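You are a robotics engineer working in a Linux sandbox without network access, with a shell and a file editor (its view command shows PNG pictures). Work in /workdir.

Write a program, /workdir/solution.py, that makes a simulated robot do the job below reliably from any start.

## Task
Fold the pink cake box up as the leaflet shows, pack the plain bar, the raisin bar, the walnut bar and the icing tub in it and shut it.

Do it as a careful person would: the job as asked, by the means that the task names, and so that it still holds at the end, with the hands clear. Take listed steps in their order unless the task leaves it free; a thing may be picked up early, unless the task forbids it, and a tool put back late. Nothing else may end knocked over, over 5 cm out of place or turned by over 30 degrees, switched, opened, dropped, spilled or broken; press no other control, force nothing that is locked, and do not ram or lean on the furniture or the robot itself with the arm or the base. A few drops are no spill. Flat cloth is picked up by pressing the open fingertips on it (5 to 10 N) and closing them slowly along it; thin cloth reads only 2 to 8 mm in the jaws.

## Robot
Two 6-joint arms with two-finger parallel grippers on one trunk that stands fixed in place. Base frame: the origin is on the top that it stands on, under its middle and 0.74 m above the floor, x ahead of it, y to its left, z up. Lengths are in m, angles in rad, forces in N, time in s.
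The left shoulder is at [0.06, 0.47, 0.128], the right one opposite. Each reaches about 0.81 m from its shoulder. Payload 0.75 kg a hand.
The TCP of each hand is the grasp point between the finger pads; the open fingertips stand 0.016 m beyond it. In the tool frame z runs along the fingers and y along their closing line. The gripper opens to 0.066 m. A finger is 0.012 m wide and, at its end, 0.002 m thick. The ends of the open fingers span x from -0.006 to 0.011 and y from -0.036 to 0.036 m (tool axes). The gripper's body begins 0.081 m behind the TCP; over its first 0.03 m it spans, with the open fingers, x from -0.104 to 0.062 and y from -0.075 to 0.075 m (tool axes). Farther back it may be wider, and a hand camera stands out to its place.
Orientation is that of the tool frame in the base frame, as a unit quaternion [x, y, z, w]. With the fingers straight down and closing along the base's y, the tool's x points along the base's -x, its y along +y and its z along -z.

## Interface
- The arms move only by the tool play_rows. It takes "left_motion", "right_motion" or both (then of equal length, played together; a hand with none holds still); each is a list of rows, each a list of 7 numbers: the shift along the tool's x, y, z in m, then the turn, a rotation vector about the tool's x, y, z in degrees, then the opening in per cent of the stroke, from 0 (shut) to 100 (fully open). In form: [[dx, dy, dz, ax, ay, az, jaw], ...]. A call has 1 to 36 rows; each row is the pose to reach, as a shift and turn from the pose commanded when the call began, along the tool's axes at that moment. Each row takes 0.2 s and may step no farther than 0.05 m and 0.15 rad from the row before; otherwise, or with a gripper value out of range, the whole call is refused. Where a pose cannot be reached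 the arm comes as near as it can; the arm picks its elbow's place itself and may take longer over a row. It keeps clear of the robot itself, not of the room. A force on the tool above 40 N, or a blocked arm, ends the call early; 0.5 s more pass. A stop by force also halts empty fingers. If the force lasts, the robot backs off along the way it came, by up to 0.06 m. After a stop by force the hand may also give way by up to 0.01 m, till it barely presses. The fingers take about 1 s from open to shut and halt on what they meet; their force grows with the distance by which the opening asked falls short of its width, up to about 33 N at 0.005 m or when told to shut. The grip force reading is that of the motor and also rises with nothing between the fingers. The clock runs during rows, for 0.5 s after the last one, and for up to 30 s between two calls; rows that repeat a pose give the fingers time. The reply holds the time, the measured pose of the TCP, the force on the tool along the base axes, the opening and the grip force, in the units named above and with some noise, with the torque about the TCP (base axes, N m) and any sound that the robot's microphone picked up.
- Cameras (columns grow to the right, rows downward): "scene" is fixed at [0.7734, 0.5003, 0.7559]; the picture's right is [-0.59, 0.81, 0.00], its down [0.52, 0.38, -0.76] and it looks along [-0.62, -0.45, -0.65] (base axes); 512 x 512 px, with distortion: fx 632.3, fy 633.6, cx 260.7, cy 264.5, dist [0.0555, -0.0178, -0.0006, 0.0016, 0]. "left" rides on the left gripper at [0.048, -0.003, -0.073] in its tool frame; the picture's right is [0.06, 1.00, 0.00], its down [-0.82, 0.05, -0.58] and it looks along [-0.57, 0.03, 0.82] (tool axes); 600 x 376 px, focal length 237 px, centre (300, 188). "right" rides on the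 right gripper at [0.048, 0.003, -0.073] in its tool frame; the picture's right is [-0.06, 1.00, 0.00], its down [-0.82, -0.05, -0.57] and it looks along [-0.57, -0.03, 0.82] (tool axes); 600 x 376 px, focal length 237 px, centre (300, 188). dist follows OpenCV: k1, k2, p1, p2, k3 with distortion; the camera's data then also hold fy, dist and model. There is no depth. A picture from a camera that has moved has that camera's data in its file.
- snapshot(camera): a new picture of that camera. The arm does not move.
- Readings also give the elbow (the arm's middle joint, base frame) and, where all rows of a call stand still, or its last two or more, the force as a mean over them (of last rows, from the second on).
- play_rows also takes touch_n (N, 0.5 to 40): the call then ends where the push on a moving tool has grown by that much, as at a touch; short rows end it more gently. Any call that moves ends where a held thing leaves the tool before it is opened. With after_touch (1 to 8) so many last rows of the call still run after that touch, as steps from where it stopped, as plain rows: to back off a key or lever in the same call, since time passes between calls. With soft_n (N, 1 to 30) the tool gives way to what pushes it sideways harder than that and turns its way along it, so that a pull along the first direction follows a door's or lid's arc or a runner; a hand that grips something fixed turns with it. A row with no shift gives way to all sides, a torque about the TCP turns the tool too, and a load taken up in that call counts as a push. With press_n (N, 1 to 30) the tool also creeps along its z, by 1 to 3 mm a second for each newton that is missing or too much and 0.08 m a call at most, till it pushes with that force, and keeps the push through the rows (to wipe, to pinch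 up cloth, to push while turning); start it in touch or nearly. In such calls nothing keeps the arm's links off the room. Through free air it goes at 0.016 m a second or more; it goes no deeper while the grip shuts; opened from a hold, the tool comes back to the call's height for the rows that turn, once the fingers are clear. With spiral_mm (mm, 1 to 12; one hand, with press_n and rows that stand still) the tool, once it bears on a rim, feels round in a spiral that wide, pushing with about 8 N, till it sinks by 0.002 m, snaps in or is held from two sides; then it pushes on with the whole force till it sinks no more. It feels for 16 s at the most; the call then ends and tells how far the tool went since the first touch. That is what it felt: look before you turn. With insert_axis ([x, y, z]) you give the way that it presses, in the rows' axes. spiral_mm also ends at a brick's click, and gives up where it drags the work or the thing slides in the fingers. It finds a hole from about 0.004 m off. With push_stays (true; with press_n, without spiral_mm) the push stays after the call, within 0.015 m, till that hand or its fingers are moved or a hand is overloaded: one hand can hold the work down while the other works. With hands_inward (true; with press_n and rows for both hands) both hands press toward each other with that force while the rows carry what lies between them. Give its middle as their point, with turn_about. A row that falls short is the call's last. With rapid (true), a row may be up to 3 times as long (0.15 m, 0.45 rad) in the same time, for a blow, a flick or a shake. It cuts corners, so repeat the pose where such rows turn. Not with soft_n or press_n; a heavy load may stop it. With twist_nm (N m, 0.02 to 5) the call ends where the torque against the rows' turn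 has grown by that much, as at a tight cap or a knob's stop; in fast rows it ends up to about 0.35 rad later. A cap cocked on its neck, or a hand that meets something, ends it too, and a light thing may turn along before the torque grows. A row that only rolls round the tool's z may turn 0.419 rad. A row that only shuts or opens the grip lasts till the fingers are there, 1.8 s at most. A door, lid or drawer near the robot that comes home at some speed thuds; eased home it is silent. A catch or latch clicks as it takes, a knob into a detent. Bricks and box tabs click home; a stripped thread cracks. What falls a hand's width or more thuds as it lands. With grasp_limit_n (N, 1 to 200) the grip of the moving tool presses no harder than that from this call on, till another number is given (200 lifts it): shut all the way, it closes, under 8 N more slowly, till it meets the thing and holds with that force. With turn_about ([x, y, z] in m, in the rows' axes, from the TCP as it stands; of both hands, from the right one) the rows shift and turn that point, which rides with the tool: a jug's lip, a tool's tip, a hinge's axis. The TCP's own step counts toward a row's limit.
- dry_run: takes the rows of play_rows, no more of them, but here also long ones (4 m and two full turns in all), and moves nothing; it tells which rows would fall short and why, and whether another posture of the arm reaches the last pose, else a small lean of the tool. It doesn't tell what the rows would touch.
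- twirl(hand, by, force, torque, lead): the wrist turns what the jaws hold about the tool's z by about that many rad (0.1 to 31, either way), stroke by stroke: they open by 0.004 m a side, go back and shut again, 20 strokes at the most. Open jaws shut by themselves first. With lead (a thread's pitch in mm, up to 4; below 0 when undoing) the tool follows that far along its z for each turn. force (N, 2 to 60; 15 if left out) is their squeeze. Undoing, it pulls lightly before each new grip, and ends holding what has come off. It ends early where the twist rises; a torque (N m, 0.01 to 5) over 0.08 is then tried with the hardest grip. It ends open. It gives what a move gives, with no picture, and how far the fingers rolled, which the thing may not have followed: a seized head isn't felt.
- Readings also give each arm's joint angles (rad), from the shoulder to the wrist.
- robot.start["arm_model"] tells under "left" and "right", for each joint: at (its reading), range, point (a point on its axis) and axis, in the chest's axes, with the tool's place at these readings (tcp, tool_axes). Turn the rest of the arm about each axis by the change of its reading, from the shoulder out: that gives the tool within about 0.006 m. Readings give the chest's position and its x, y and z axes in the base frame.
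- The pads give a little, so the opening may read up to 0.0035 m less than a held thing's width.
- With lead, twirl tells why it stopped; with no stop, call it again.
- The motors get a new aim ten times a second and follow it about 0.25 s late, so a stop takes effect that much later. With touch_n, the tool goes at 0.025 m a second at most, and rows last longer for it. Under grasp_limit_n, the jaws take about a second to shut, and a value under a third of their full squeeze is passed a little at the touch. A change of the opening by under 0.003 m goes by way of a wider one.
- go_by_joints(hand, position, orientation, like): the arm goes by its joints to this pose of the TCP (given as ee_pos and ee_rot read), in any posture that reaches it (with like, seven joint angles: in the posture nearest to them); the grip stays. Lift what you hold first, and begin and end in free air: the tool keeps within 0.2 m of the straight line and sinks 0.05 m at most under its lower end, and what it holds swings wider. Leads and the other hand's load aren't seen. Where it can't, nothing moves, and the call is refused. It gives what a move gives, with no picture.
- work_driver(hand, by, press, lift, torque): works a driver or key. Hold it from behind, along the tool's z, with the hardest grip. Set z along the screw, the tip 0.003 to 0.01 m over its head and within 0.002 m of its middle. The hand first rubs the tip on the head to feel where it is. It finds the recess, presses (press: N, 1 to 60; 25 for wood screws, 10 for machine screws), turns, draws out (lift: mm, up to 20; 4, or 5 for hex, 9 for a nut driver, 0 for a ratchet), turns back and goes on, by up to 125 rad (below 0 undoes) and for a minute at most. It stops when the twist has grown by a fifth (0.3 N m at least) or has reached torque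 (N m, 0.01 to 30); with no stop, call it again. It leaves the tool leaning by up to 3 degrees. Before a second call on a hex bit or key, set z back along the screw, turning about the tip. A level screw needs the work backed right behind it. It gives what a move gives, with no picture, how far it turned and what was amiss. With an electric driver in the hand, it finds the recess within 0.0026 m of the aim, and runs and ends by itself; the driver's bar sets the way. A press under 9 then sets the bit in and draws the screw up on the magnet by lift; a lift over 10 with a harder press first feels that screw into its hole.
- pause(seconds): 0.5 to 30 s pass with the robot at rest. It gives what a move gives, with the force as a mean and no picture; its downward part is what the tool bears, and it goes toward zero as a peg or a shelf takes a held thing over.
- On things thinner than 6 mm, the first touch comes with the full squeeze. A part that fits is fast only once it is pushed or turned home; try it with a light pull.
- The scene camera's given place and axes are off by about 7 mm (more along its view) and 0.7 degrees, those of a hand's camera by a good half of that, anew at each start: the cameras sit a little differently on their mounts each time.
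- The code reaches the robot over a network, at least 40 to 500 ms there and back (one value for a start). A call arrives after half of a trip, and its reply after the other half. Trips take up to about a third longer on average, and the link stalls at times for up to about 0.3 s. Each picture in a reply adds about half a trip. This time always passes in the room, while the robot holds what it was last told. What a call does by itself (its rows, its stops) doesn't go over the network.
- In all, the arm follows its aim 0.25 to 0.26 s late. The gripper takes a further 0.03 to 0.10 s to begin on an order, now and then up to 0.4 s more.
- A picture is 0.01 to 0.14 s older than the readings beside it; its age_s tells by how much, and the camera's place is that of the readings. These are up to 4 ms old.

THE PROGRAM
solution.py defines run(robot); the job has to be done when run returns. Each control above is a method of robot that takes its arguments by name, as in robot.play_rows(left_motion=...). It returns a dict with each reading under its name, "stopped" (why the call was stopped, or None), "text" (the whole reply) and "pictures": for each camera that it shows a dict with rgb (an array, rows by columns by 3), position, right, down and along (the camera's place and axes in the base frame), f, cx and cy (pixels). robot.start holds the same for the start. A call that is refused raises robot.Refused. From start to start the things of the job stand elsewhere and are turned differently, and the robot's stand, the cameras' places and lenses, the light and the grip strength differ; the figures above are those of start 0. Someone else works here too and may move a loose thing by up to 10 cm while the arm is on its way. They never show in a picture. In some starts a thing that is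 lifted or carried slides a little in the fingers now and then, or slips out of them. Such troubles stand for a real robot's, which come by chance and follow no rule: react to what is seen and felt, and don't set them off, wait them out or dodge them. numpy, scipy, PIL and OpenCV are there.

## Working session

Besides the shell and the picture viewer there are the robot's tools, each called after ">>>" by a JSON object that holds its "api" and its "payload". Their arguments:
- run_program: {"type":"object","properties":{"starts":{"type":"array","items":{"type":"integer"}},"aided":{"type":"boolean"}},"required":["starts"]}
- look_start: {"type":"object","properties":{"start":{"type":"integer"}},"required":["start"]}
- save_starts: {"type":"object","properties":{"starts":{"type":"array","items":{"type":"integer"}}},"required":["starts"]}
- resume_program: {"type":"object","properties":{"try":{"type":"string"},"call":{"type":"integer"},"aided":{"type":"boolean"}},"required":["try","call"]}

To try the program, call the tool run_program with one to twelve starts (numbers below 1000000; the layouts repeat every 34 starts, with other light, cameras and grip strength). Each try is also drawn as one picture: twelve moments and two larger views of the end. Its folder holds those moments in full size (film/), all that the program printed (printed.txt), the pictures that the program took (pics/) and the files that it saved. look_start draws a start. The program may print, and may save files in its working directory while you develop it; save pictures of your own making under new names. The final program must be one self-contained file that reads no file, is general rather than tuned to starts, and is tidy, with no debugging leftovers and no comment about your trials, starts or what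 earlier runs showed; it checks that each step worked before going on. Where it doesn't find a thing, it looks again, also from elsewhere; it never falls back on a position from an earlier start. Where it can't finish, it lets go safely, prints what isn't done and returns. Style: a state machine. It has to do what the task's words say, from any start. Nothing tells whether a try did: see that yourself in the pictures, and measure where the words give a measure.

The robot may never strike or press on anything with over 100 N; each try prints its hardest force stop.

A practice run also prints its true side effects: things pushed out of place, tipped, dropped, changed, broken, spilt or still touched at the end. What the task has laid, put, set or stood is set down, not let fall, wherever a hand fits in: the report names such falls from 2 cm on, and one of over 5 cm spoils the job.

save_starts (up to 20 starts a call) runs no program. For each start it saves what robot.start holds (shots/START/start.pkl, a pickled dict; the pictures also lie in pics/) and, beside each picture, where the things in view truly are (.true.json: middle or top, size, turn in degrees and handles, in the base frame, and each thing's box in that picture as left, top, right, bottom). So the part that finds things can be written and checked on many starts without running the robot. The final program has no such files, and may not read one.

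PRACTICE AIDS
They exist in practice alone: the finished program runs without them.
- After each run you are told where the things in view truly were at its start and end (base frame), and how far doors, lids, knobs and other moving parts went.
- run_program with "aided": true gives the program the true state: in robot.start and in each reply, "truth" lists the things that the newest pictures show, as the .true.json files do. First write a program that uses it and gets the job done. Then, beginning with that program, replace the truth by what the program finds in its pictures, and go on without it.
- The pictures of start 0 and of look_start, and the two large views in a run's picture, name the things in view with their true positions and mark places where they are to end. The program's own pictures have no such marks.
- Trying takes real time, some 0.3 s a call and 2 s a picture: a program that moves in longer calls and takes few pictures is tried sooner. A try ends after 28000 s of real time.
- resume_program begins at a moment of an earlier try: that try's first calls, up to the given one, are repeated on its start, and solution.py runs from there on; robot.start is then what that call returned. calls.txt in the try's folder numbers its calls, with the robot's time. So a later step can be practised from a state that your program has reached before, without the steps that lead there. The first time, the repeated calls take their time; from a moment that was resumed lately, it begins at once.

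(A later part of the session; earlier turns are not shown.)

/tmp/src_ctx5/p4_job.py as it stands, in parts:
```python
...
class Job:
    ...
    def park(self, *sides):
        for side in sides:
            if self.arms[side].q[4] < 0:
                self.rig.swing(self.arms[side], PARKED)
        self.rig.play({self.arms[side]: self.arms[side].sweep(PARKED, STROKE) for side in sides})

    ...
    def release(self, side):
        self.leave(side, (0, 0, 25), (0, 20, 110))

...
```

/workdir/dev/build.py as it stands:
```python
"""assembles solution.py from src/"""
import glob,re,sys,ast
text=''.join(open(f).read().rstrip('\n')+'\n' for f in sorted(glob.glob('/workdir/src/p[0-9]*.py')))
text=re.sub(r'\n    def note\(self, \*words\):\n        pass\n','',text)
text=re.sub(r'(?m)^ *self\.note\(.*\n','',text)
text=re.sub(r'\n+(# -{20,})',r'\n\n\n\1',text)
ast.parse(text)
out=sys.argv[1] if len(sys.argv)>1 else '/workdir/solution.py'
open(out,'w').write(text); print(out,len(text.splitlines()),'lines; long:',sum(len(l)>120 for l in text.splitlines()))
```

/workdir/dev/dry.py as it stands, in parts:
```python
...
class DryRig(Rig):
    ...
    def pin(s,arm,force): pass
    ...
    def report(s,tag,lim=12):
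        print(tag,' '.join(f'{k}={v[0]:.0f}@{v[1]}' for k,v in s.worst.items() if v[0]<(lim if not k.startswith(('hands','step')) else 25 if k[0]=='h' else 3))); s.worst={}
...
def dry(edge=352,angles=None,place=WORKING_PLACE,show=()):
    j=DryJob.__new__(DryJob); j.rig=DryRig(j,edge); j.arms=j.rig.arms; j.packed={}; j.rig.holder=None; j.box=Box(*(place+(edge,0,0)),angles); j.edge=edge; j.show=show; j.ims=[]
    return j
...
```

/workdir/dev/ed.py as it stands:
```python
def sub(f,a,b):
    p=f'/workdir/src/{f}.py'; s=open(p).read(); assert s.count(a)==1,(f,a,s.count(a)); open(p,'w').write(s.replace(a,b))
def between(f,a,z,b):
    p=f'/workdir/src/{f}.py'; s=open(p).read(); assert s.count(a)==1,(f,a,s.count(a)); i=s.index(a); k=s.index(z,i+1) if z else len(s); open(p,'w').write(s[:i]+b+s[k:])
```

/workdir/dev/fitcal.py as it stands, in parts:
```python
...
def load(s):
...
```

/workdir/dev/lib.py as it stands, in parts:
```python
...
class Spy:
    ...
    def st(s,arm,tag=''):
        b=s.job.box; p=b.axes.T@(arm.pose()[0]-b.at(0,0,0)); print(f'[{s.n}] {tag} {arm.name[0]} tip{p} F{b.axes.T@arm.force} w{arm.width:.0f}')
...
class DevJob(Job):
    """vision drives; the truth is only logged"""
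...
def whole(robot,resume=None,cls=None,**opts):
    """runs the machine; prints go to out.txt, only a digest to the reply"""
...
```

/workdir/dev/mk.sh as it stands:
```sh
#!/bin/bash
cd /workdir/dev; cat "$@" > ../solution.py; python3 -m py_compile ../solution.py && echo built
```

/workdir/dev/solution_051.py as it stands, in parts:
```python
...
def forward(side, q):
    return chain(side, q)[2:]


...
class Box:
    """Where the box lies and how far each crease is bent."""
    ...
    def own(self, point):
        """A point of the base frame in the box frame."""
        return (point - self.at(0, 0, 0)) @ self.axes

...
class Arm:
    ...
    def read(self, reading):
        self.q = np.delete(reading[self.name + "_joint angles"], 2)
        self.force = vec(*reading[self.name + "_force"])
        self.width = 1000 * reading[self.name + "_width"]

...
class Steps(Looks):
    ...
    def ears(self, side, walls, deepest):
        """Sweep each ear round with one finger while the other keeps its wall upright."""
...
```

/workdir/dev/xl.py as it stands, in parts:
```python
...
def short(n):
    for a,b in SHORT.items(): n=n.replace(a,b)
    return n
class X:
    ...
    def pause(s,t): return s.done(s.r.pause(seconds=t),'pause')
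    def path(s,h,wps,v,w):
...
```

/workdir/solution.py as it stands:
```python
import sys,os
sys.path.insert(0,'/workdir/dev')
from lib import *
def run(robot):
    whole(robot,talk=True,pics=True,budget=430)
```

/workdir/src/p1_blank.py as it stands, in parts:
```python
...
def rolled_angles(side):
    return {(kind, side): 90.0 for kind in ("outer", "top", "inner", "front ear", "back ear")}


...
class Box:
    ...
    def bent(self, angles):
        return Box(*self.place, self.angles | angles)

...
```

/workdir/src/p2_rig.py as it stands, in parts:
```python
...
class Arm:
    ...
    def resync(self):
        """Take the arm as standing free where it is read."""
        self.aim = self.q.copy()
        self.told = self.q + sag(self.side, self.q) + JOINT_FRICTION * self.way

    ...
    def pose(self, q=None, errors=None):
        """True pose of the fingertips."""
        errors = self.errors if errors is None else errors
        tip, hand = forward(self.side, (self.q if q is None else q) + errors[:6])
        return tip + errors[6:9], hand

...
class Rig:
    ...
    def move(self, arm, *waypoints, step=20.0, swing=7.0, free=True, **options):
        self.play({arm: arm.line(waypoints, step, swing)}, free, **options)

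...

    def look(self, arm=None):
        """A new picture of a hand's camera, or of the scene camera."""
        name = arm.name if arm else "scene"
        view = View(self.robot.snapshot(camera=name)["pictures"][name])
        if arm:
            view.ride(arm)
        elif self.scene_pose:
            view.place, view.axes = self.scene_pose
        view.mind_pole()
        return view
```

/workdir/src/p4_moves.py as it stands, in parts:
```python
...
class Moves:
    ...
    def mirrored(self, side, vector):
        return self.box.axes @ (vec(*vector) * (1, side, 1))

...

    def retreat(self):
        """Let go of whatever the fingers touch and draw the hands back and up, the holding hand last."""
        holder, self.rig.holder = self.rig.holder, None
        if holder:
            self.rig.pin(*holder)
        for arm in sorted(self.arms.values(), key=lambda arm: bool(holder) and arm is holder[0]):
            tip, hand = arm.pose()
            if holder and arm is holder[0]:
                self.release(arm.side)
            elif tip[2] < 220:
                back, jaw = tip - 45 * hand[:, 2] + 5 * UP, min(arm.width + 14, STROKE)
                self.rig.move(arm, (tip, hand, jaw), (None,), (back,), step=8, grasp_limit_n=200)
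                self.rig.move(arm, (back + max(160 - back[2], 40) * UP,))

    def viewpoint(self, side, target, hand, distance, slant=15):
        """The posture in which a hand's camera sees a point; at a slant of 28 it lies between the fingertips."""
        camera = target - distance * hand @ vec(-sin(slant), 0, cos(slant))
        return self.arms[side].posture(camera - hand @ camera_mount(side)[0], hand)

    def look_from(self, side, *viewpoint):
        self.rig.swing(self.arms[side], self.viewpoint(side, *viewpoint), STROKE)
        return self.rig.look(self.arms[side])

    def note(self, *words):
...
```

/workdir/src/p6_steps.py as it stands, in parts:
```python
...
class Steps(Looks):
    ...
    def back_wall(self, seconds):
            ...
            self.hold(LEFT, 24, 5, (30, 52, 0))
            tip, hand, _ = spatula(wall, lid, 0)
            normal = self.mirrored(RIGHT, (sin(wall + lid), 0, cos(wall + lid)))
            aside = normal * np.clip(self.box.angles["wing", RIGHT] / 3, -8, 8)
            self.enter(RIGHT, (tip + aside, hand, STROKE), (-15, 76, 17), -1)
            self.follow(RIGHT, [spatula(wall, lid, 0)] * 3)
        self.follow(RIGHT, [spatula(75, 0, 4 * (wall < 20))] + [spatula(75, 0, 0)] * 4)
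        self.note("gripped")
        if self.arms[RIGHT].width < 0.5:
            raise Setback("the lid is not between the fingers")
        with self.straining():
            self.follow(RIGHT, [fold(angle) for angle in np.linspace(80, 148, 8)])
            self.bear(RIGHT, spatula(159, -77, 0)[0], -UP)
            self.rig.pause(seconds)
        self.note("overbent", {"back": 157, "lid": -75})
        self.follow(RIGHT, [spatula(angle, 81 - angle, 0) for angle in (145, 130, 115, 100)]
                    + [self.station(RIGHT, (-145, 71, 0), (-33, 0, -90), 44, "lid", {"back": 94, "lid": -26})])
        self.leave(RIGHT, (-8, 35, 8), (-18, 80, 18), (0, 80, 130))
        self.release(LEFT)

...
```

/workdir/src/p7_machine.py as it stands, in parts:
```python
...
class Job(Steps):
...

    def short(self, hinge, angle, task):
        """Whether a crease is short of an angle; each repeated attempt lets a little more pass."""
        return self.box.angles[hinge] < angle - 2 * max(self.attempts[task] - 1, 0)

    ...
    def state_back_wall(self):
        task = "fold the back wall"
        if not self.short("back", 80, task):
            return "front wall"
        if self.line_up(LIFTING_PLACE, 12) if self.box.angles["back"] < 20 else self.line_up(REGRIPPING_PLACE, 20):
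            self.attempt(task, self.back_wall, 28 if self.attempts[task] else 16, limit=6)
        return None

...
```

>>> {"api": "run_program", "payload": {"starts": [1133], "aided": true}}

```text
start 1133: the program ran to its end; ended at 511 s after 243 calls; force stops 1, the hardest at 40 N; side effects: none; picture: runs/054_start1133/film.png
truly, at the start (base frame, m): pink cake box middle [0.197, -0.042, 0.001], turned 105.0 degrees; plain bar middle [0.277, 0.281, 0.02], turned 89.0 degrees; pink cake box inside top [0.193, -0.043, 0.002], turned 105.0 degrees; raisin bar middle [0.206, 0.298, 0.02], turned 81.0 degrees; walnut bar middle [0.133, 0.291, 0.02], turned 90.0 degrees; icing tub middle [0.065, 0.301, 0.021], turned 86.0 degrees; pink cake box left inner wall middle [0.244, -0.222, 0.001], turned to 0.0 degrees (shut 90.0, open 0.0); small cutting board middle [0.172, 0.293, 0.005], turned 86.0 degrees; pink cake box left wall top middle [0.236, -0.193, 0.001], turned to 0.0 degrees (shut 90.0, open 0.0); pink cake box left front ear middle [0.312, -0.137, 0.001], turned to -0.0 degrees (shut 90.0, open 0.0); pink cake box left outer wall middle [0.228, -0.163, 0.001], turned to 0.0 degrees (shut 90.0, open 0.0); pink cake box left back ear middle [0.142, -0.181, 0.001], turned to 0.0 degrees (shut 90.0, open 0.0)
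truly, at the end (base frame, m): pink cake box middle [0.331, -0.089, 0.001], turned 87.0 degrees; plain bar middle [0.277, 0.281, 0.02], turned 89.0 degrees; pink cake box inside top [0.327, -0.089, 0.002], turned 87.0 degrees; raisin bar middle [0.206, 0.298, 0.02], turned 81.0 degrees; walnut bar middle [0.133, 0.291, 0.02], turned 90.0 degrees; icing tub middle [0.065, 0.301, 0.021], turned 86.0 degrees; small cutting board middle [0.172, 0.293, 0.005], turned 86.0 degrees
truly, parts that move: pink cake box left inner wall turns from 90 (shut) to 0 (open) degrees: 0 at the start, -0.1 to 0 on the way, -0.1 at the end; pink cake box left wall top turns from 90 (shut) to 0 (open) degrees: 0 at the start, 0 to 1.4 on the way, 0.5 at the end; pink cake box left front ear turns from 90 (shut) to 0 (open) degrees: -0 at the start, -27.7 to 154.6 on the way, 88.8 at the end; pink cake box left outer wall turns from 90 (shut) to 0 (open) degrees: 0 at the start, -0.4 to 0.2 on the way, 0.1 at the end; pink cake box left back ear turns from 90 (shut) to 0 (open) degrees: 0 at the start, -47.4 to 151.3 on the way, 88.3 at the end; pink cake box back wall turns from 90 (shut) to 0 (open) degrees: -0 at the start, -1.3 to 157.4 on the way, 82.6 at the end; pink cake box front wall turns from 90 (shut) to 0 (open) degrees: 0 at the start, -0.8 to 149.2 on the way, 88.3 at the end; pink cake box left lid wing turns from 90 (shut) to 0 (open) degrees: 0 at the start, -24.8 to 7 on the way, -9.6 at the end
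END ears {} t=511 real 837s
```

```bash
cd /workdir; export OMP_NUM_THREADS=1; cp dev/solution_051.py solution.py; cat > /tmp/w.py <<'EOF'
import glob,pickle,re,numpy as np
out=[];E=[]
for d in sorted(glob.glob('/workdir/runs/04[68]_*')+glob.glob('/workdir/runs/05[04]_*')):
    L={e[0]:e for e in pickle.load(open(d+'/log.pkl','rb'))}
    t=open(d+'/out.txt').read(); s=''
    for n,b in re.findall(r'== fold the back wall \d t=\d+ \[(\d+)\].*? back=(\d+)',t):
        n=int(n)
        try: st=pickle.load(open(f'{d}/state{n}.pkl','rb'))
        except Exception: continue
        seen=st['box'][1]['back']; true=L[n][4][1]['back']; s+=f'{seen:.1f}/{true:.1f} '
        if true>70: E.append(seen-true)
    m=re.findall(r'== fold the left ears.*? back=(\d+)',t); r=len(re.findall(r'== roll the',t))
    out.append(d.split('start')[-1]+':'+s+f"ears{m[-1] if m else ''} r{r}")
print(' | '.join(out)); print(np.mean(E),np.std(E))
EOF
python /tmp/w.py; grep -A1 -B3 STOP runs/054_start1133/out.txt | cut -c1-170;  grep -B2 -A1 STOP runs/050_start1061/out.txt | cut -c1-170 | head -8
```

```text
0:83.8/83.5 ears r2 | 10:86.6/85.7 ears r2 | 14:ears r0 | 19:85.0/84.9 ears r2 | 2:85.5/84.5 ears r2 | 23:84.1/84.2 ears r2 | 24:84.5/85.0 ears r2 | 29:59.3/61.0 85.6/86.2 ears r2 | 3:60.2/61.1 84.3/83.7 ears r2 | 5:86.1/84.5 ears83 r2 | 7:84.3/83.7 ears r2 | 8:83.7/83.6 ears r6 | 1026:84.4/84.1 ears r2 | 1028:85.0/84.1 ears86 r2 | 1034:83.8/84.1 ears r2 | 1035:85.5/84.4 ears r2 | 1038:86.0/85.0 ears r2 | 1041:83.4/82.7 ears r2 | 1045:85.2/84.2 ears r2 | 1047:-0.1/24.3 75.3/74.8 84.9/84.5 ears r2 | 1049:84.2/84.4 ears83 r2 | 1050:86.5/84.9 ears r2 | 1052:84.4/84.5 ears r2 | 1053:85.4/84.9 ears85 r3 | 1054:87.5/86.3 ears r2 | 1055:85.5/84.9 ears r2 | 1056:85.6/84.8 ears r2 | 1057:86.4/85.1 ears r2 |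 1058:84.1/84.4 ears r2 | 1059:85.2/84.4 ears r2 | 1061:85.7/85.1 ears r2 | 1063:84.0/83.4 ears r2 | 1064:85.0/84.1 ears r2 | 1065:85.3/85.3 ears r2 | 1066:85.6/84.4 ears r2 | 1067:84.9/84.3 ears r2 | 1133:85.1/84.7 ears r0
0.5393359650676605 0.5515074592843262
   glance [ 1.1 -0.5  1.1]
[77]   held box[299. -86.  20.] be-=11 back=11 wing-=7
[77]     l tip[20.2 -3.   5.8] F[-0.2  2.  25.2] w0
  STOP[79] stopped in row 3 (left hand): the force on the tool passed its limit at 40 N (the readings are from after the 
[82]   gripped box[307. -83.  21.] back=68 wing-=-6 lid=6
gauge [ 3.6 -0.7 -0.3] edge 356.5
MARK 37 surveyed
  STOP[48] stopped in row 3 (right hand): the force on the tool passed its limit at 43 N (the readings are from after the
Trying to line the box up for the back wall: stopped in row 3 (right hand): the force on the tool passed its limit at 43 N (the readings are from after the stop); the com
--
[178]     r tip[ 54.9 -64.6  22.8] F[-1.1 -0.3 -1.7] w17
[178]     l tip[-9.6 26.2  4. ] F[-0.5  0.8 22.6] w0
  STOP[181] stopped in row 1 (left hand): the force on the tool passed its limit at 40 N (the readings are from after the 
```

```bash
cd /workdir; cp -r src dev/src_051; cat > /tmp/e7.py <<'EOF'
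import sys; sys.path.insert(0,'/workdir/dev')
from ed import *
sub('p2_rig','''    def look(self, arm=None):''','''    def holds_card(self, arm):
        """Whether card is between the shut fingers; it reads hardly thicker than the noise of one reading."""
        widths = [arm.width]
        while np.mean(widths) < 0.8 and len(widths) < 7:
            self.pause(0.5)
            widths.append(arm.width)
        return np.mean(widths) > 0.5

    def look(self, arm=None):''')
sub('p6_steps','        if self.arms[RIGHT].width < 0.5:\n','        if not self.rig.holds_card(self.arms[RIGHT]):\n')
sub('p7_machine','''    def short(self, hinge, angle, task):''','''    def short(self, hinge, angle, task, slack=2.0):''')
sub('p7_machine','< angle - 2 * max(','< angle - slack * max(')
sub('p7_machine','''        task = "fold the back wall"
        if not self.short("back", 80, task):''','''        """The side walls jam on the ears of a back wall that leans out."""
        task = "fold the back wall"
        if not self.short("back", 82.5, task, 0.7):''')
EOF
python /tmp/e7.py; cat > solution.py <<'EOF'
import sys,os
sys.path.insert(0,'/workdir/dev')
from lib import *
class J(DevJob):
    def back_wall(s,seconds):
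        real=Rig.holds_card
        if s.attempts['fold the back wall']==1: Rig.holds_card=lambda *a: False
        try: DevJob.back_wall(s,seconds)
        finally: Rig.holds_card=real
    def state_wings(s): return 'done'
def run(robot):
    whole(robot,cls=J,talk=True,budget=1400)
EOF
```

```text
(no output)
```

>>> {"api": "run_program", "payload": {"starts": [1133,1110,1120,1129], "aided": true}}

```text
start 1133: the program ran to its end; ended at 206 s after 91 calls; force stops 0; side effects: cake box on the floor; picture: runs/055_start1133/film.png
truly, at the start (base frame, m): pink cake box middle [0.197, -0.042, 0.001], turned 105.0 degrees; plain bar middle [0.277, 0.281, 0.02], turned 89.0 degrees; pink cake box inside top [0.193, -0.043, 0.002], turned 105.0 degrees; raisin bar middle [0.206, 0.298, 0.02], turned 81.0 degrees; walnut bar middle [0.133, 0.291, 0.02], turned 90.0 degrees; icing tub middle [0.065, 0.301, 0.021], turned 86.0 degrees; pink cake box left inner wall middle [0.244, -0.222, 0.001], turned to 0.0 degrees (shut 90.0, open 0.0); small cutting board middle [0.172, 0.293, 0.005], turned 86.0 degrees; pink cake box left wall top middle [0.236, -0.193, 0.001], turned to 0.0 degrees (shut 90.0, open 0.0); pink cake box left front ear middle [0.312, -0.137, 0.001], turned to -0.0 degrees (shut 90.0, open 0.0); pink cake box left outer wall middle [0.228, -0.163, 0.001], turned to 0.0 degrees (shut 90.0, open 0.0); pink cake box left back ear middle [0.142, -0.181, 0.001], turned to 0.0 degrees (shut 90.0, open 0.0)
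truly, at the end (base frame, m): pink cake box middle [0.663, 0.03, -0.718], turned 40.0 degrees; plain bar middle [0.277, 0.281, 0.02], turned 89.0 degrees; pink cake box inside top [0.665, 0.027, -0.718], turned 40.0 degrees; raisin bar middle [0.206, 0.298, 0.02], turned 81.0 degrees; walnut bar middle [0.133, 0.291, 0.02], turned 90.0 degrees; icing tub middle [0.065, 0.301, 0.021], turned 86.0 degrees; small cutting board middle [0.172, 0.293, 0.005], turned 86.0 degrees
truly, parts that move: pink cake box left inner wall turns from 90 (shut) to 0 (open) degrees: 0 at the start, 0 to 0 on the way, -0 at the end; pink cake box left wall top turns from 90 (shut) to 0 (open) degrees: 0 at the start, 0 to 1.4 on the way, 0.9 at the end; pink cake box left front ear turns from 90 (shut) to 0 (open) degrees: -0 at the start, -0 to -0 on the way, 0 at the end; pink cake box left outer wall turns from 90 (shut) to 0 (open) degrees: 0 at the start, -0.3 to 0.1 on the way, 0 at the end; pink cake box left back ear turns from 90 (shut) to 0 (open) degrees: 0 at the start, 0 to 10 on the way, 1.9 at the end; pink cake box back wall turns from 90 (shut) to 0 (open) degrees: -0 at the start, -1.3 to 79.1 on the way, 49.4 at the end; pink cake box front wall turns from 90 (shut) to 0 (open) degrees: 0 at the start, -0.8 to 1.9 on the way, 1.2 at the end; pink cake box left lid wing turns from 90 (shut) to 0 (open) degrees: 0 at the start, 0 to 14.4 on the way, 10.6 at the end
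END back wall {'look at the box': 4} t=206 real 286s

start 1110: the program ran to its end; ended at 1165 s after 440 calls; force stops 0; side effects: none; picture: runs/055_start1110/film.png
truly, at the start (base frame, m): pink cake box middle [0.188, -0.152, 0.001], turned 81.0 degrees; plain bar middle [0.252, 0.292, 0.02], turned 100.0 degrees; pink cake box inside top [0.184, -0.151, 0.002], turned 81.0 degrees; raisin bar middle [0.18, 0.296, 0.02], turned 92.0 degrees; walnut bar middle [0.109, 0.275, 0.02], turned 101.0 degrees; icing tub middle [0.04, 0.272, 0.021], turned 97.0 degrees; pink cake box left front ear middle [0.257, -0.285, 0.001], turned to -0.0 degrees (shut 90.0, open 0.0); pink cake box left inner wall middle [0.16, -0.336, 0.001], turned to 0.0 degrees (shut 90.0, open 0.0); pink cake box left wall top middle [0.164, -0.306, 0.001], turned to 0.0 degrees (shut 90.0, open 0.0); pink cake box left outer wall middle [0.169, -0.275, 0.001], turned to 0.0 degrees (shut 90.0, open 0.0); small cutting board middle [0.148, 0.285, 0.005], turned 97.0 degrees; pink cake box front wall middle [0.276, -0.166, 0.001], turned to 0.0 degrees (shut 90.0, open 0.0); pink cake box left back ear middle [0.083, -0.257, 0.001], turned to 0.0 degrees (shut 90.0, open 0.0)
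truly, at the end (base frame, m): pink cake box middle [0.325, -0.097, 0.001], turned 90.0 degrees; plain bar middle [0.252, 0.292, 0.02], turned 100.0 degrees; pink cake box inside top [0.321, -0.097, 0.002], turned 90.0 degrees; raisin bar middle [0.18, 0.296, 0.02], turned 92.0 degrees; walnut bar middle [0.109, 0.275, 0.02], turned 101.0 degrees; icing tub middle [0.04, 0.272, 0.021], turned 97.0 degrees; pink cake box left lid wing middle [0.217, -0.205, 0.103], turned to 10.3 degrees (shut 90.0, open 0.0); small cutting board middle [0.148, 0.285, 0.005], turned 97.0 degrees
truly, parts that move: pink cake box left front ear turns from 90 (shut) to 0 (open) degrees: -0 at the start, -19.9 to 153.7 on the way, 89.5 at the end; pink cake box left inner wall turns from 90 (shut) to 0 (open) degrees: 0 at the start, -0.1 to 106.5 on the way, 91.4 at the end; pink cake box left wall top turns from 90 (shut) to 0 (open) degrees: 0 at the start, 0 to 103.6 on the way, 88.3 at the end; pink cake box left outer wall turns from 90 (shut) to 0 (open) degrees: 0 at the start, -0.1 to 90.7 on the way, 89.5 at the end; pink cake box front wall turns from 90 (shut) to 0 (open) degrees: 0 at the start, -1.2 to 146.2 on the way, 86 at the end; pink cake box left back ear turns from 90 (shut) to 0 (open) degrees: 0 at the start, -59.5 to 149.3 on the way, 89.5 at the end; pink cake box back wall turns from 90 (shut) to 0 (open) degrees: -0 at the start, -1.1 to 158.6 on the way, 86 at the end; pink cake box right outer wall turns from 90 (shut) to 0 (open) degrees: 0 at the start, -0.1 to 90.4 on the way, 89.5 at the end
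END done {'line the box up for the back wall': 3, 'fold the back wall': 3, 'line the box up for the front wall': 2} t=1164 real 1616s

start 1120: the program ran to its end; ended at 1003 s after 430 calls; force stops 0; side effects: none; picture: runs/055_start1120/film.png
truly, at the start (base frame, m): pink cake box middle [0.147, -0.031, 0.001], turned 108.0 degrees; plain bar middle [0.205, 0.285, 0.02], turned 93.0 degrees; pink cake box inside top [0.143, -0.033, 0.002], turned 108.0 degrees; raisin bar middle [0.133, 0.297, 0.02], turned 85.0 degrees; walnut bar middle [0.061, 0.285, 0.02], turned 94.0 degrees; icing tub middle [-0.008, 0.289, 0.021], turned 90.0 degrees; pink cake box front wall middle [0.232, -0.004, 0.001], turned to 0.0 degrees (shut 90.0, open 0.0); pink cake box left front ear middle [0.267, -0.119, 0.001], turned to -0.0 degrees (shut 90.0, open 0.0); pink cake box right front ear middle [0.194, 0.11, 0.001], turned to -0.0 degrees (shut 90.0, open 0.0); pink cake box left outer wall middle [0.185, -0.15, 0.001], turned to 0.0 degrees (shut 90.0, open 0.0); pink cake box right outer wall middle [0.109, 0.087, 0.001], turned to 0.0 degrees (shut 90.0, open 0.0); pink cake box left wall top middle [0.194, -0.179, 0.001], turned to 0.0 degrees (shut 90.0, open 0.0); pink cake box right wall top middle [0.099, 0.116, 0.001], turned to 0.0 degrees (shut 90.0, open 0.0); pink cake box left inner wall middle [0.204, -0.208, 0.001], turned to 0.0 degrees (shut 90.0, open 0.0); pink cake box back wall middle [0.061, -0.059, 0.001], turned to -0.0 degrees (shut 90.0, open 0.0); pink cake box right inner wall middle [0.09, 0.145, 0.001], turned to 0.0 degrees (shut 90.0, open 0.0)
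truly, at the end (base frame, m): pink cake box middle [0.272, -0.098, 0.001], turned 89.0 degrees; plain bar middle [0.205, 0.285, 0.02], turned 93.0 degrees; pink cake box inside top [0.268, -0.098, 0.002], turned 89.0 degrees; raisin bar middle [0.133, 0.297, 0.02], turned 85.0 degrees; walnut bar middle [0.061, 0.285, 0.02], turned 94.0 degrees; icing tub middle [-0.008, 0.289, 0.021], turned 90.0 degrees
truly, parts that move: pink cake box front wall turns from 90 (shut) to 0 (open) degrees: 0 at the start, -0.6 to 149.5 on the way, 87.7 at the end; pink cake box left front ear turns from 90 (shut) to 0 (open) degrees: -0 at the start, -27.7 to 155.5 on the way, 89.5 at the end; pink cake box right front ear turns from 90 (shut) to 0 (open) degrees: -0 at the start, -27.7 to 154.9 on the way, 89.5 at the end; pink cake box left outer wall turns from 90 (shut) to 0 (open) degrees: 0 at the start, -0.1 to 90.5 on the way, 89.5 at the end; pink cake box right outer wall turns from 90 (shut) to 0 (open) degrees: 0 at the start, -0.2 to 90.4 on the way, 89.5 at the end; pink cake box left wall top turns from 90 (shut) to 0 (open) degrees: 0 at the start, 0 to 102.7 on the way, 91.6 at the end; pink cake box right wall top turns from 90 (shut) to 0 (open) degrees: 0 at the start, -0.7 to 100.7 on the way, 89.3 at the end; pink cake box left inner wall turns from 90 (shut) to 0 (open) degrees: 0 at the start, -0.1 to 107.3 on the way, 87.6 at the end
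END done {'line the box up for the back wall': 3, 'fold the back wall': 3, 'line the box up for the front wall': 2} t=1003 real 1414s

start 1129: the program ran to its end; ended at 998 s after 437 calls; force stops 0; side effects: none; picture: runs/055_start1129/film.png
truly, at the start (base frame, m): pink cake box middle [0.229, -0.129, 0.001], turned 77.0 degrees; plain bar middle [0.249, 0.244, 0.02], turned 80.0 degrees; pink cake box inside top [0.225, -0.128, 0.002], turned 77.0 degrees; raisin bar middle [0.182, 0.272, 0.02], turned 72.0 degrees; walnut bar middle [0.109, 0.276, 0.02], turned 81.0 degrees; icing tub middle [0.043, 0.297, 0.021], turned 77.0 degrees; pink cake box left front ear middle [0.287, -0.266, 0.001], turned to -0.0 degrees (shut 90.0, open 0.0); pink cake box left inner wall middle [0.187, -0.309, 0.001], turned to 0.0 degrees (shut 90.0, open 0.0); pink cake box left wall top middle [0.194, -0.28, 0.001], turned to 0.0 degrees (shut 90.0, open 0.0); pink cake box left outer wall middle [0.201, -0.25, 0.001], turned to 0.0 degrees (shut 90.0, open 0.0); pink cake box front wall middle [0.316, -0.149, 0.001], turned to 0.0 degrees (shut 90.0, open 0.0); pink cake box left back ear middle [0.116, -0.226, 0.001], turned to 0.0 degrees (shut 90.0, open 0.0); small cutting board middle [0.148, 0.272, 0.005], turned 77.0 degrees
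truly, at the end (base frame, m): pink cake box middle [0.325, -0.092, 0.001], turned 90.0 degrees; plain bar middle [0.249, 0.244, 0.02], turned 80.0 degrees; pink cake box inside top [0.321, -0.092, 0.002], turned 90.0 degrees; raisin bar middle [0.182, 0.272, 0.02], turned 72.0 degrees; walnut bar middle [0.109, 0.276, 0.02], turned 81.0 degrees; icing tub middle [0.043, 0.297, 0.021], turned 77.0 degrees
truly, parts that move: pink cake box left front ear turns from 90 (shut) to 0 (open) degrees: -0 at the start, -27.7 to 154.6 on the way, 89.5 at the end; pink cake box left inner wall turns from 90 (shut) to 0 (open) degrees: 0 at the start, -0.1 to 106.3 on the way, 90.1 at the end; pink cake box left wall top turns from 90 (shut) to 0 (open) degrees: 0 at the start, 0 to 103.8 on the way, 89.1 at the end; pink cake box left outer wall turns from 90 (shut) to 0 (open) degrees: 0 at the start, -0.1 to 90.5 on the way, 89.5 at the end; pink cake box front wall turns from 90 (shut) to 0 (open) degrees: 0 at the start, -4.8 to 149.5 on the way, 87.9 at the end; pink cake box left back ear turns from 90 (shut) to 0 (open) degrees: 0 at the start, -47.7 to 150.1 on the way, 89.5 at the end; pink cake box back wall turns from 90 (shut) to 0 (open) degrees: -0 at the start, -21.7 to 157.3 on the way, 86.2 at the end; pink cake box right outer wall turns from 90 (shut) to 0 (open) degrees: 0 at the start, -0.2 to 90.4 on the way, 89.5 at the end
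END done {'line the box up for the back wall': 4, 'fold the back wall': 3} t=997 real 1431s
```

```bash
cd /workdir; export OMP_NUM_THREADS=1; cp solution.py dev/forced.py; cp dev/solution_051.py solution.py; sed -n '/held/,$p' runs/055_start1133/out.txt | cut -c1-170 | head -14; for s in 1110 1120 1129; do grep -E "gripped box|== fold the back" runs/055_start$s/out.txt | cut -c1-150 | head -6; done; cat > /tmp/w.py <<'EOF'
import sys; sys.path.insert(0,'/workdir/dev')
from lib import *
L=pickle.load(open('/workdir/runs/055_start1133/log.pkl','rb'))
B=None
for n,name,r,_,T,err,*_ in L:
    if 73<=n<=87 and 'left_width' in r:
        B=B or Box(*T[0]); s=''
        for side,nm in((1,'left'),(-1,'right')):
            q=np.delete(r[nm+'_joint angles'],2); p=B.own(forward(side,q+err[side][:6])[0]+err[side][6:9]); s+=f" {nm[0]}{p.round().astype(int).tolist()} F{np.round(r[nm+'_force']).astype(int).tolist()} w{1000*r[nm+'_width']:.0f}"
        print(n,name[:4],T[0].round(),'tilt',T[2],'z%.0f'%T[3],'back%.0f lid%.0f'%(T[1]['back'],T[1]['lid']),s)
EOF
python /tmp/w.py
```

```text
[73]   held box[302. -88.  20.] be-=10 back=13 wing-=10
[73]     l tip[24.3 -4.   5.6] F[ 0.3  3.9 24.5] w0
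[75]   gripped box[300. -86.  15.] be-=2 back=79 wing-=9 lid=-3
[75]     r tip[-83.4 -70.6  83.6] F[ 1.   0.1 -0.2] w1
[75]     l tip[23.3 -4.8  6.6] F[ 0.1  2.8 25.3] w0
Trying to fold the back wall: the lid is not between the fingers
  SOUND[80] heard thud, thud
Trying to look at the box: a pose is out of reach
Trying to look at the box: a pose is out of reach
Trying to look at the box: a pose is out of reach
Trying to look at the box: a pose is out of reach
Giving up: could not look at the box. Not done: back wall, front wall, ears, side walls, wings, packing, shutting.
MARK 91 end
[81]   gripped box[ 298. -107.   21.] back=74 lid=2 wing-=7
== fold the back wall 1 t=232 [92]  box[325. -85.  34.] tilt29 z30 back=29 wing-=13
[146]   gripped box[323. -92.  40.] tilt4 z5 front=4 back=69 lid=3 wing-=7
== fold the back wall 2 t=450 [161]  box[327. -90.  42.] back=75 lid=-29 wing-=11
[173]   gripped box[327. -90.  42.] back=78 lid=-4 wing-=7
== fold the back wall 3 t=561 [194]  box[328. -90.  43.] be-=-33 back=86 be+=-36 lid=-40 wing-=11
[81]   gripped box[251. -95.  22.] back=75 wing-=8
== fold the back wall 1 t=201 [92]  box[276. -69.  34.] tilt28 z29 back=29 wing-=12
[141]   gripped box[269. -89.  40.] tilt3 z4 front=3 back=68 wing-=8 lid=7
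== fold the back wall 2 t=393 [160]  box[272. -88.  42.] back=77 wing-=12 lid=-28 wing+=-3
[172]   gripped box[271. -91.  40.] back=81 wing-=10 lid=-6
== fold the back wall 3 t=488 [189]  box[270. -90.  40.] back=84 be-=-30 wing-=13 lid=-40 be+=-33 wing+=-5
[103]   gripped box[304. -90.  15.] back=82 lid=-5 wing-=8
== fold the back wall 1 t=252 [114]  box[326. -74.  29.] tilt33 z34 back=33 wing-=9
[154]   gripped box[311. -72.  15.] 
== fold the back wall 2 t=383 [171]  box[311. -72.  15.] 
[209]   gripped box[297. -86.  10.] back=89 lid=-12 wing-=10
== fold the back wall 3 t=540 [225]  box[314. -80.  21.] be-=-25 back=85 lid=-38 wing-=3 be+=-32
74 play [300. -86.  15.] tilt 0 z1 back72 lid3  l[25, -6, 7] F[-1, 2, 23] w0 r[-55, -80, 89] F[-2, 0, -3] w60
75 play [300. -86.  15.] tilt 0 z1 back79 lid-3  l[25, -6, 7] F[-1, 3, 25] w0 r[-76, -81, 84] F[1, 0, 0] w1
76 play [300. -87.  15.] tilt 0 z1 back78 lid-3  l[25, -6, 6] F[0, 2, 24] w0 r[-76, -81, 84] F[0, 0, 0] w1
77 play [300. -87.  15.] tilt 0 z1 back71 lid3  l[24, -6, 6] F[-1, 1, 24] w0 r[-80, -118, 113] F[0, 1, -3] w15
78 play [300. -87.  15.] tilt 0 z1 back74 lid5  l[24, -6, 5] F[0, 1, 23] w0 r[-79, -121, 162] F[-1, 1, -3] w15
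79 play [333. -65.  32.] tilt 8 z5 back49 lid2  l[26, 12, 148] F[3, -4, -1] w0 r[-78, -121, 163] F[0, 1, -2] w15
80 go_b [663.  30. -50.] tilt 168 z-718 back49 lid2  l[25, 13, 149] F[2, -4, 0] w0 r[-176, -496, 285] F[-1, 1, -2] w15
81 play [663.  30. -50.] tilt 168 z-718 back49 lid2  l[25, 13, 149] F[3, -3, 0] w0 r[-176, -496, 291] F[-2, 1, -3] w15
82 play [663.  30. -50.] tilt 168 z-718 back49 lid2  l[37, 163, 193] F[3, -2, 1] w66 r[-56, -199, 190] F[1, -1, 2] w66
85 play [663.  30. -50.] tilt 168 z-718 back49 lid2  l[142, 672, 290] F[2, 1, 2] w66 r[-176, -496, 293] F[1, 0, -1] w66
87 play [663.  30. -50.] tilt 168 z-718 back49 lid2  l[-11, 330, 195] F[1, 0, 2] w66 r[-108, -31, 192] F[0, 0, 2] w66
```

```bash
cd /workdir; cat > /tmp/e8.py <<'EOF'
import sys; sys.path.insert(0,'/workdir/dev')
from ed import *
sub('p2_rig','return np.mean(widths) > 0.5','return np.mean(widths) > 0.4')
between('p4_moves','    def retreat(self):','    def viewpoint(','''    def retreat(self):
        """Let go of whatever the fingers touch and draw the hands back and up, the holding hand last.

        A hand whose wrist is bent over is at the lid, and has to get past the wing, lest the lid spring against it.
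        """
        holder, self.rig.holder = self.rig.holder, None
        for arm in self.arms.values():
            arm.resync()
        if holder:
            self.rig.pin(*holder)
        for arm in sorted(self.arms.values(), key=lambda arm: bool(holder) and arm is holder[0]):
            tip, hand = arm.pose()
            if holder and arm is holder[0]:
                self.release(arm.side)
            elif tip[2] < 220:
                if arm.q[4] < 0:
                    back, jaw = tip + self.mirrored(arm.side, (-18, 85, 18)), max(arm.width, 44)
                else:
                    back, jaw = tip - 45 * hand[:, 2] + 5 * UP, arm.width + 14
                self.rig.move(arm, (tip, hand, min(jaw, STROKE)), (None,), (back,), step=8, grasp_limit_n=200)
                self.rig.move(arm, (back + max(160 - back[2], 40) * UP,))

''')
EOF
python /tmp/e8.py; cd dev; export OMP_NUM_THREADS=1; cat > t_dry4.py <<'EOF'
from dry import *
class Halt(Exception): pass
def go(edge,A,place,f,a,tag):
    j=dry(edge,A); j.box=Box(*place,A); j.park(); j.rig.holds_card=lambda a:True
    def note(t,B=None,*m):
        if isinstance(B,dict): j.box=j.box.bent(B)
        if t==tag: raise Halt
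    j.note=note; j.rig.panels=False
    try: getattr(j,f)(*a)
    except Halt: pass
    j.rig.worst={}; j.retreat(); j.rig.report(f'{edge} {f} {tag} q4={j.arms[RIGHT].q[4]:.2f}')
tray={'back':86,'front':88,'lid':-31,('wing',1):92,('wing',-1):92}|rolled_angles(1)|rolled_angles(-1)
for e in(298,360):
    for tag in('under','held','gripped','overbent'): go(e,{},LIFTING_PLACE+(e,0,0),'back_wall',(1,),tag)
    go(e,{'back':75,'lid':-30},REGRIPPING_PLACE+(e,0,0),'back_wall',(1,),'gripped')
for tag in('gripped','half','rolled'): go(305,tray,PACKING_PLACE,'crease',(0,),tag)
EOF
python t_dry4.py 2>&1 | cut -c1-200
```

```text
298 back_wall under q4=-1.65 r.SELF=-8@8 r.rail/table=12@8 r.q4=10@9
298 back_wall held q4=-1.65 r.SELF=-8@11 r.rail/table=12@11 r.q4=10@12
298 back_wall gripped q4=-1.46 
298 back_wall overbent q4=-1.43 
298 back_wall gripped q4=-1.58 
360 back_wall under q4=-1.67 r.q4=9@9 r.rail/table=12@8 l.q1=11@10
360 back_wall held q4=-1.67 r.q4=9@12 r.rail/table=12@11
360 back_wall gripped q4=-1.46 
360 back_wall overbent q4=-1.47 
360 back_wall gripped q4=-1.63 r.q4=11@9
305 crease gripped q4=-0.41 r.SELF=11@5
305 crease half q4=-0.99 
305 crease rolled q4=-1.63 r.q4=9@10
```

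```bash
cd /workdir; ls; ls dev src
```

```text
__pycache__
cal
dev
geo.py
pics
rect.py
runs
shots
solution.py
src
start0
v
dev:
__pycache__
base.py
build.py
data.py
dry.py
e1.py
e10.py
e11.py
e2.py
e3.py
e4.py
e5.py
e6.py
e7.py
e8.py
e9.py
ed.py
ends.py
errfit.py
ex.py
films.py
fitcal.py
forced.py
h.py
h2.py
h3.py
harness.py
kin.py
lib.py
mk.sh
model.py
ov.py
prof.py
servo.py
servo2.py
show.py
solution_051.py
src_051
st.py
t.py
t_col.py
t_drag.py
t_dry.py
t_dry2.py
t_dry3.py
t_dry4.py
t_edge.py
t_end.py
t_find.py
t_height.py
t_hold.py
t_k.py
t_mask.py
t_obs.py
t_park.py
t_scene.py
t_see.py
t_self.py
t_survey.py
t_thing.py
t_tips.py
t_trace.py
t_under.py
xl.py

src:
p0_math.py
p1_blank.py
p2_rig.py
p3_vision.py
p4_moves.py
p5_sight.py
p6_steps.py
p7_machine.py
```

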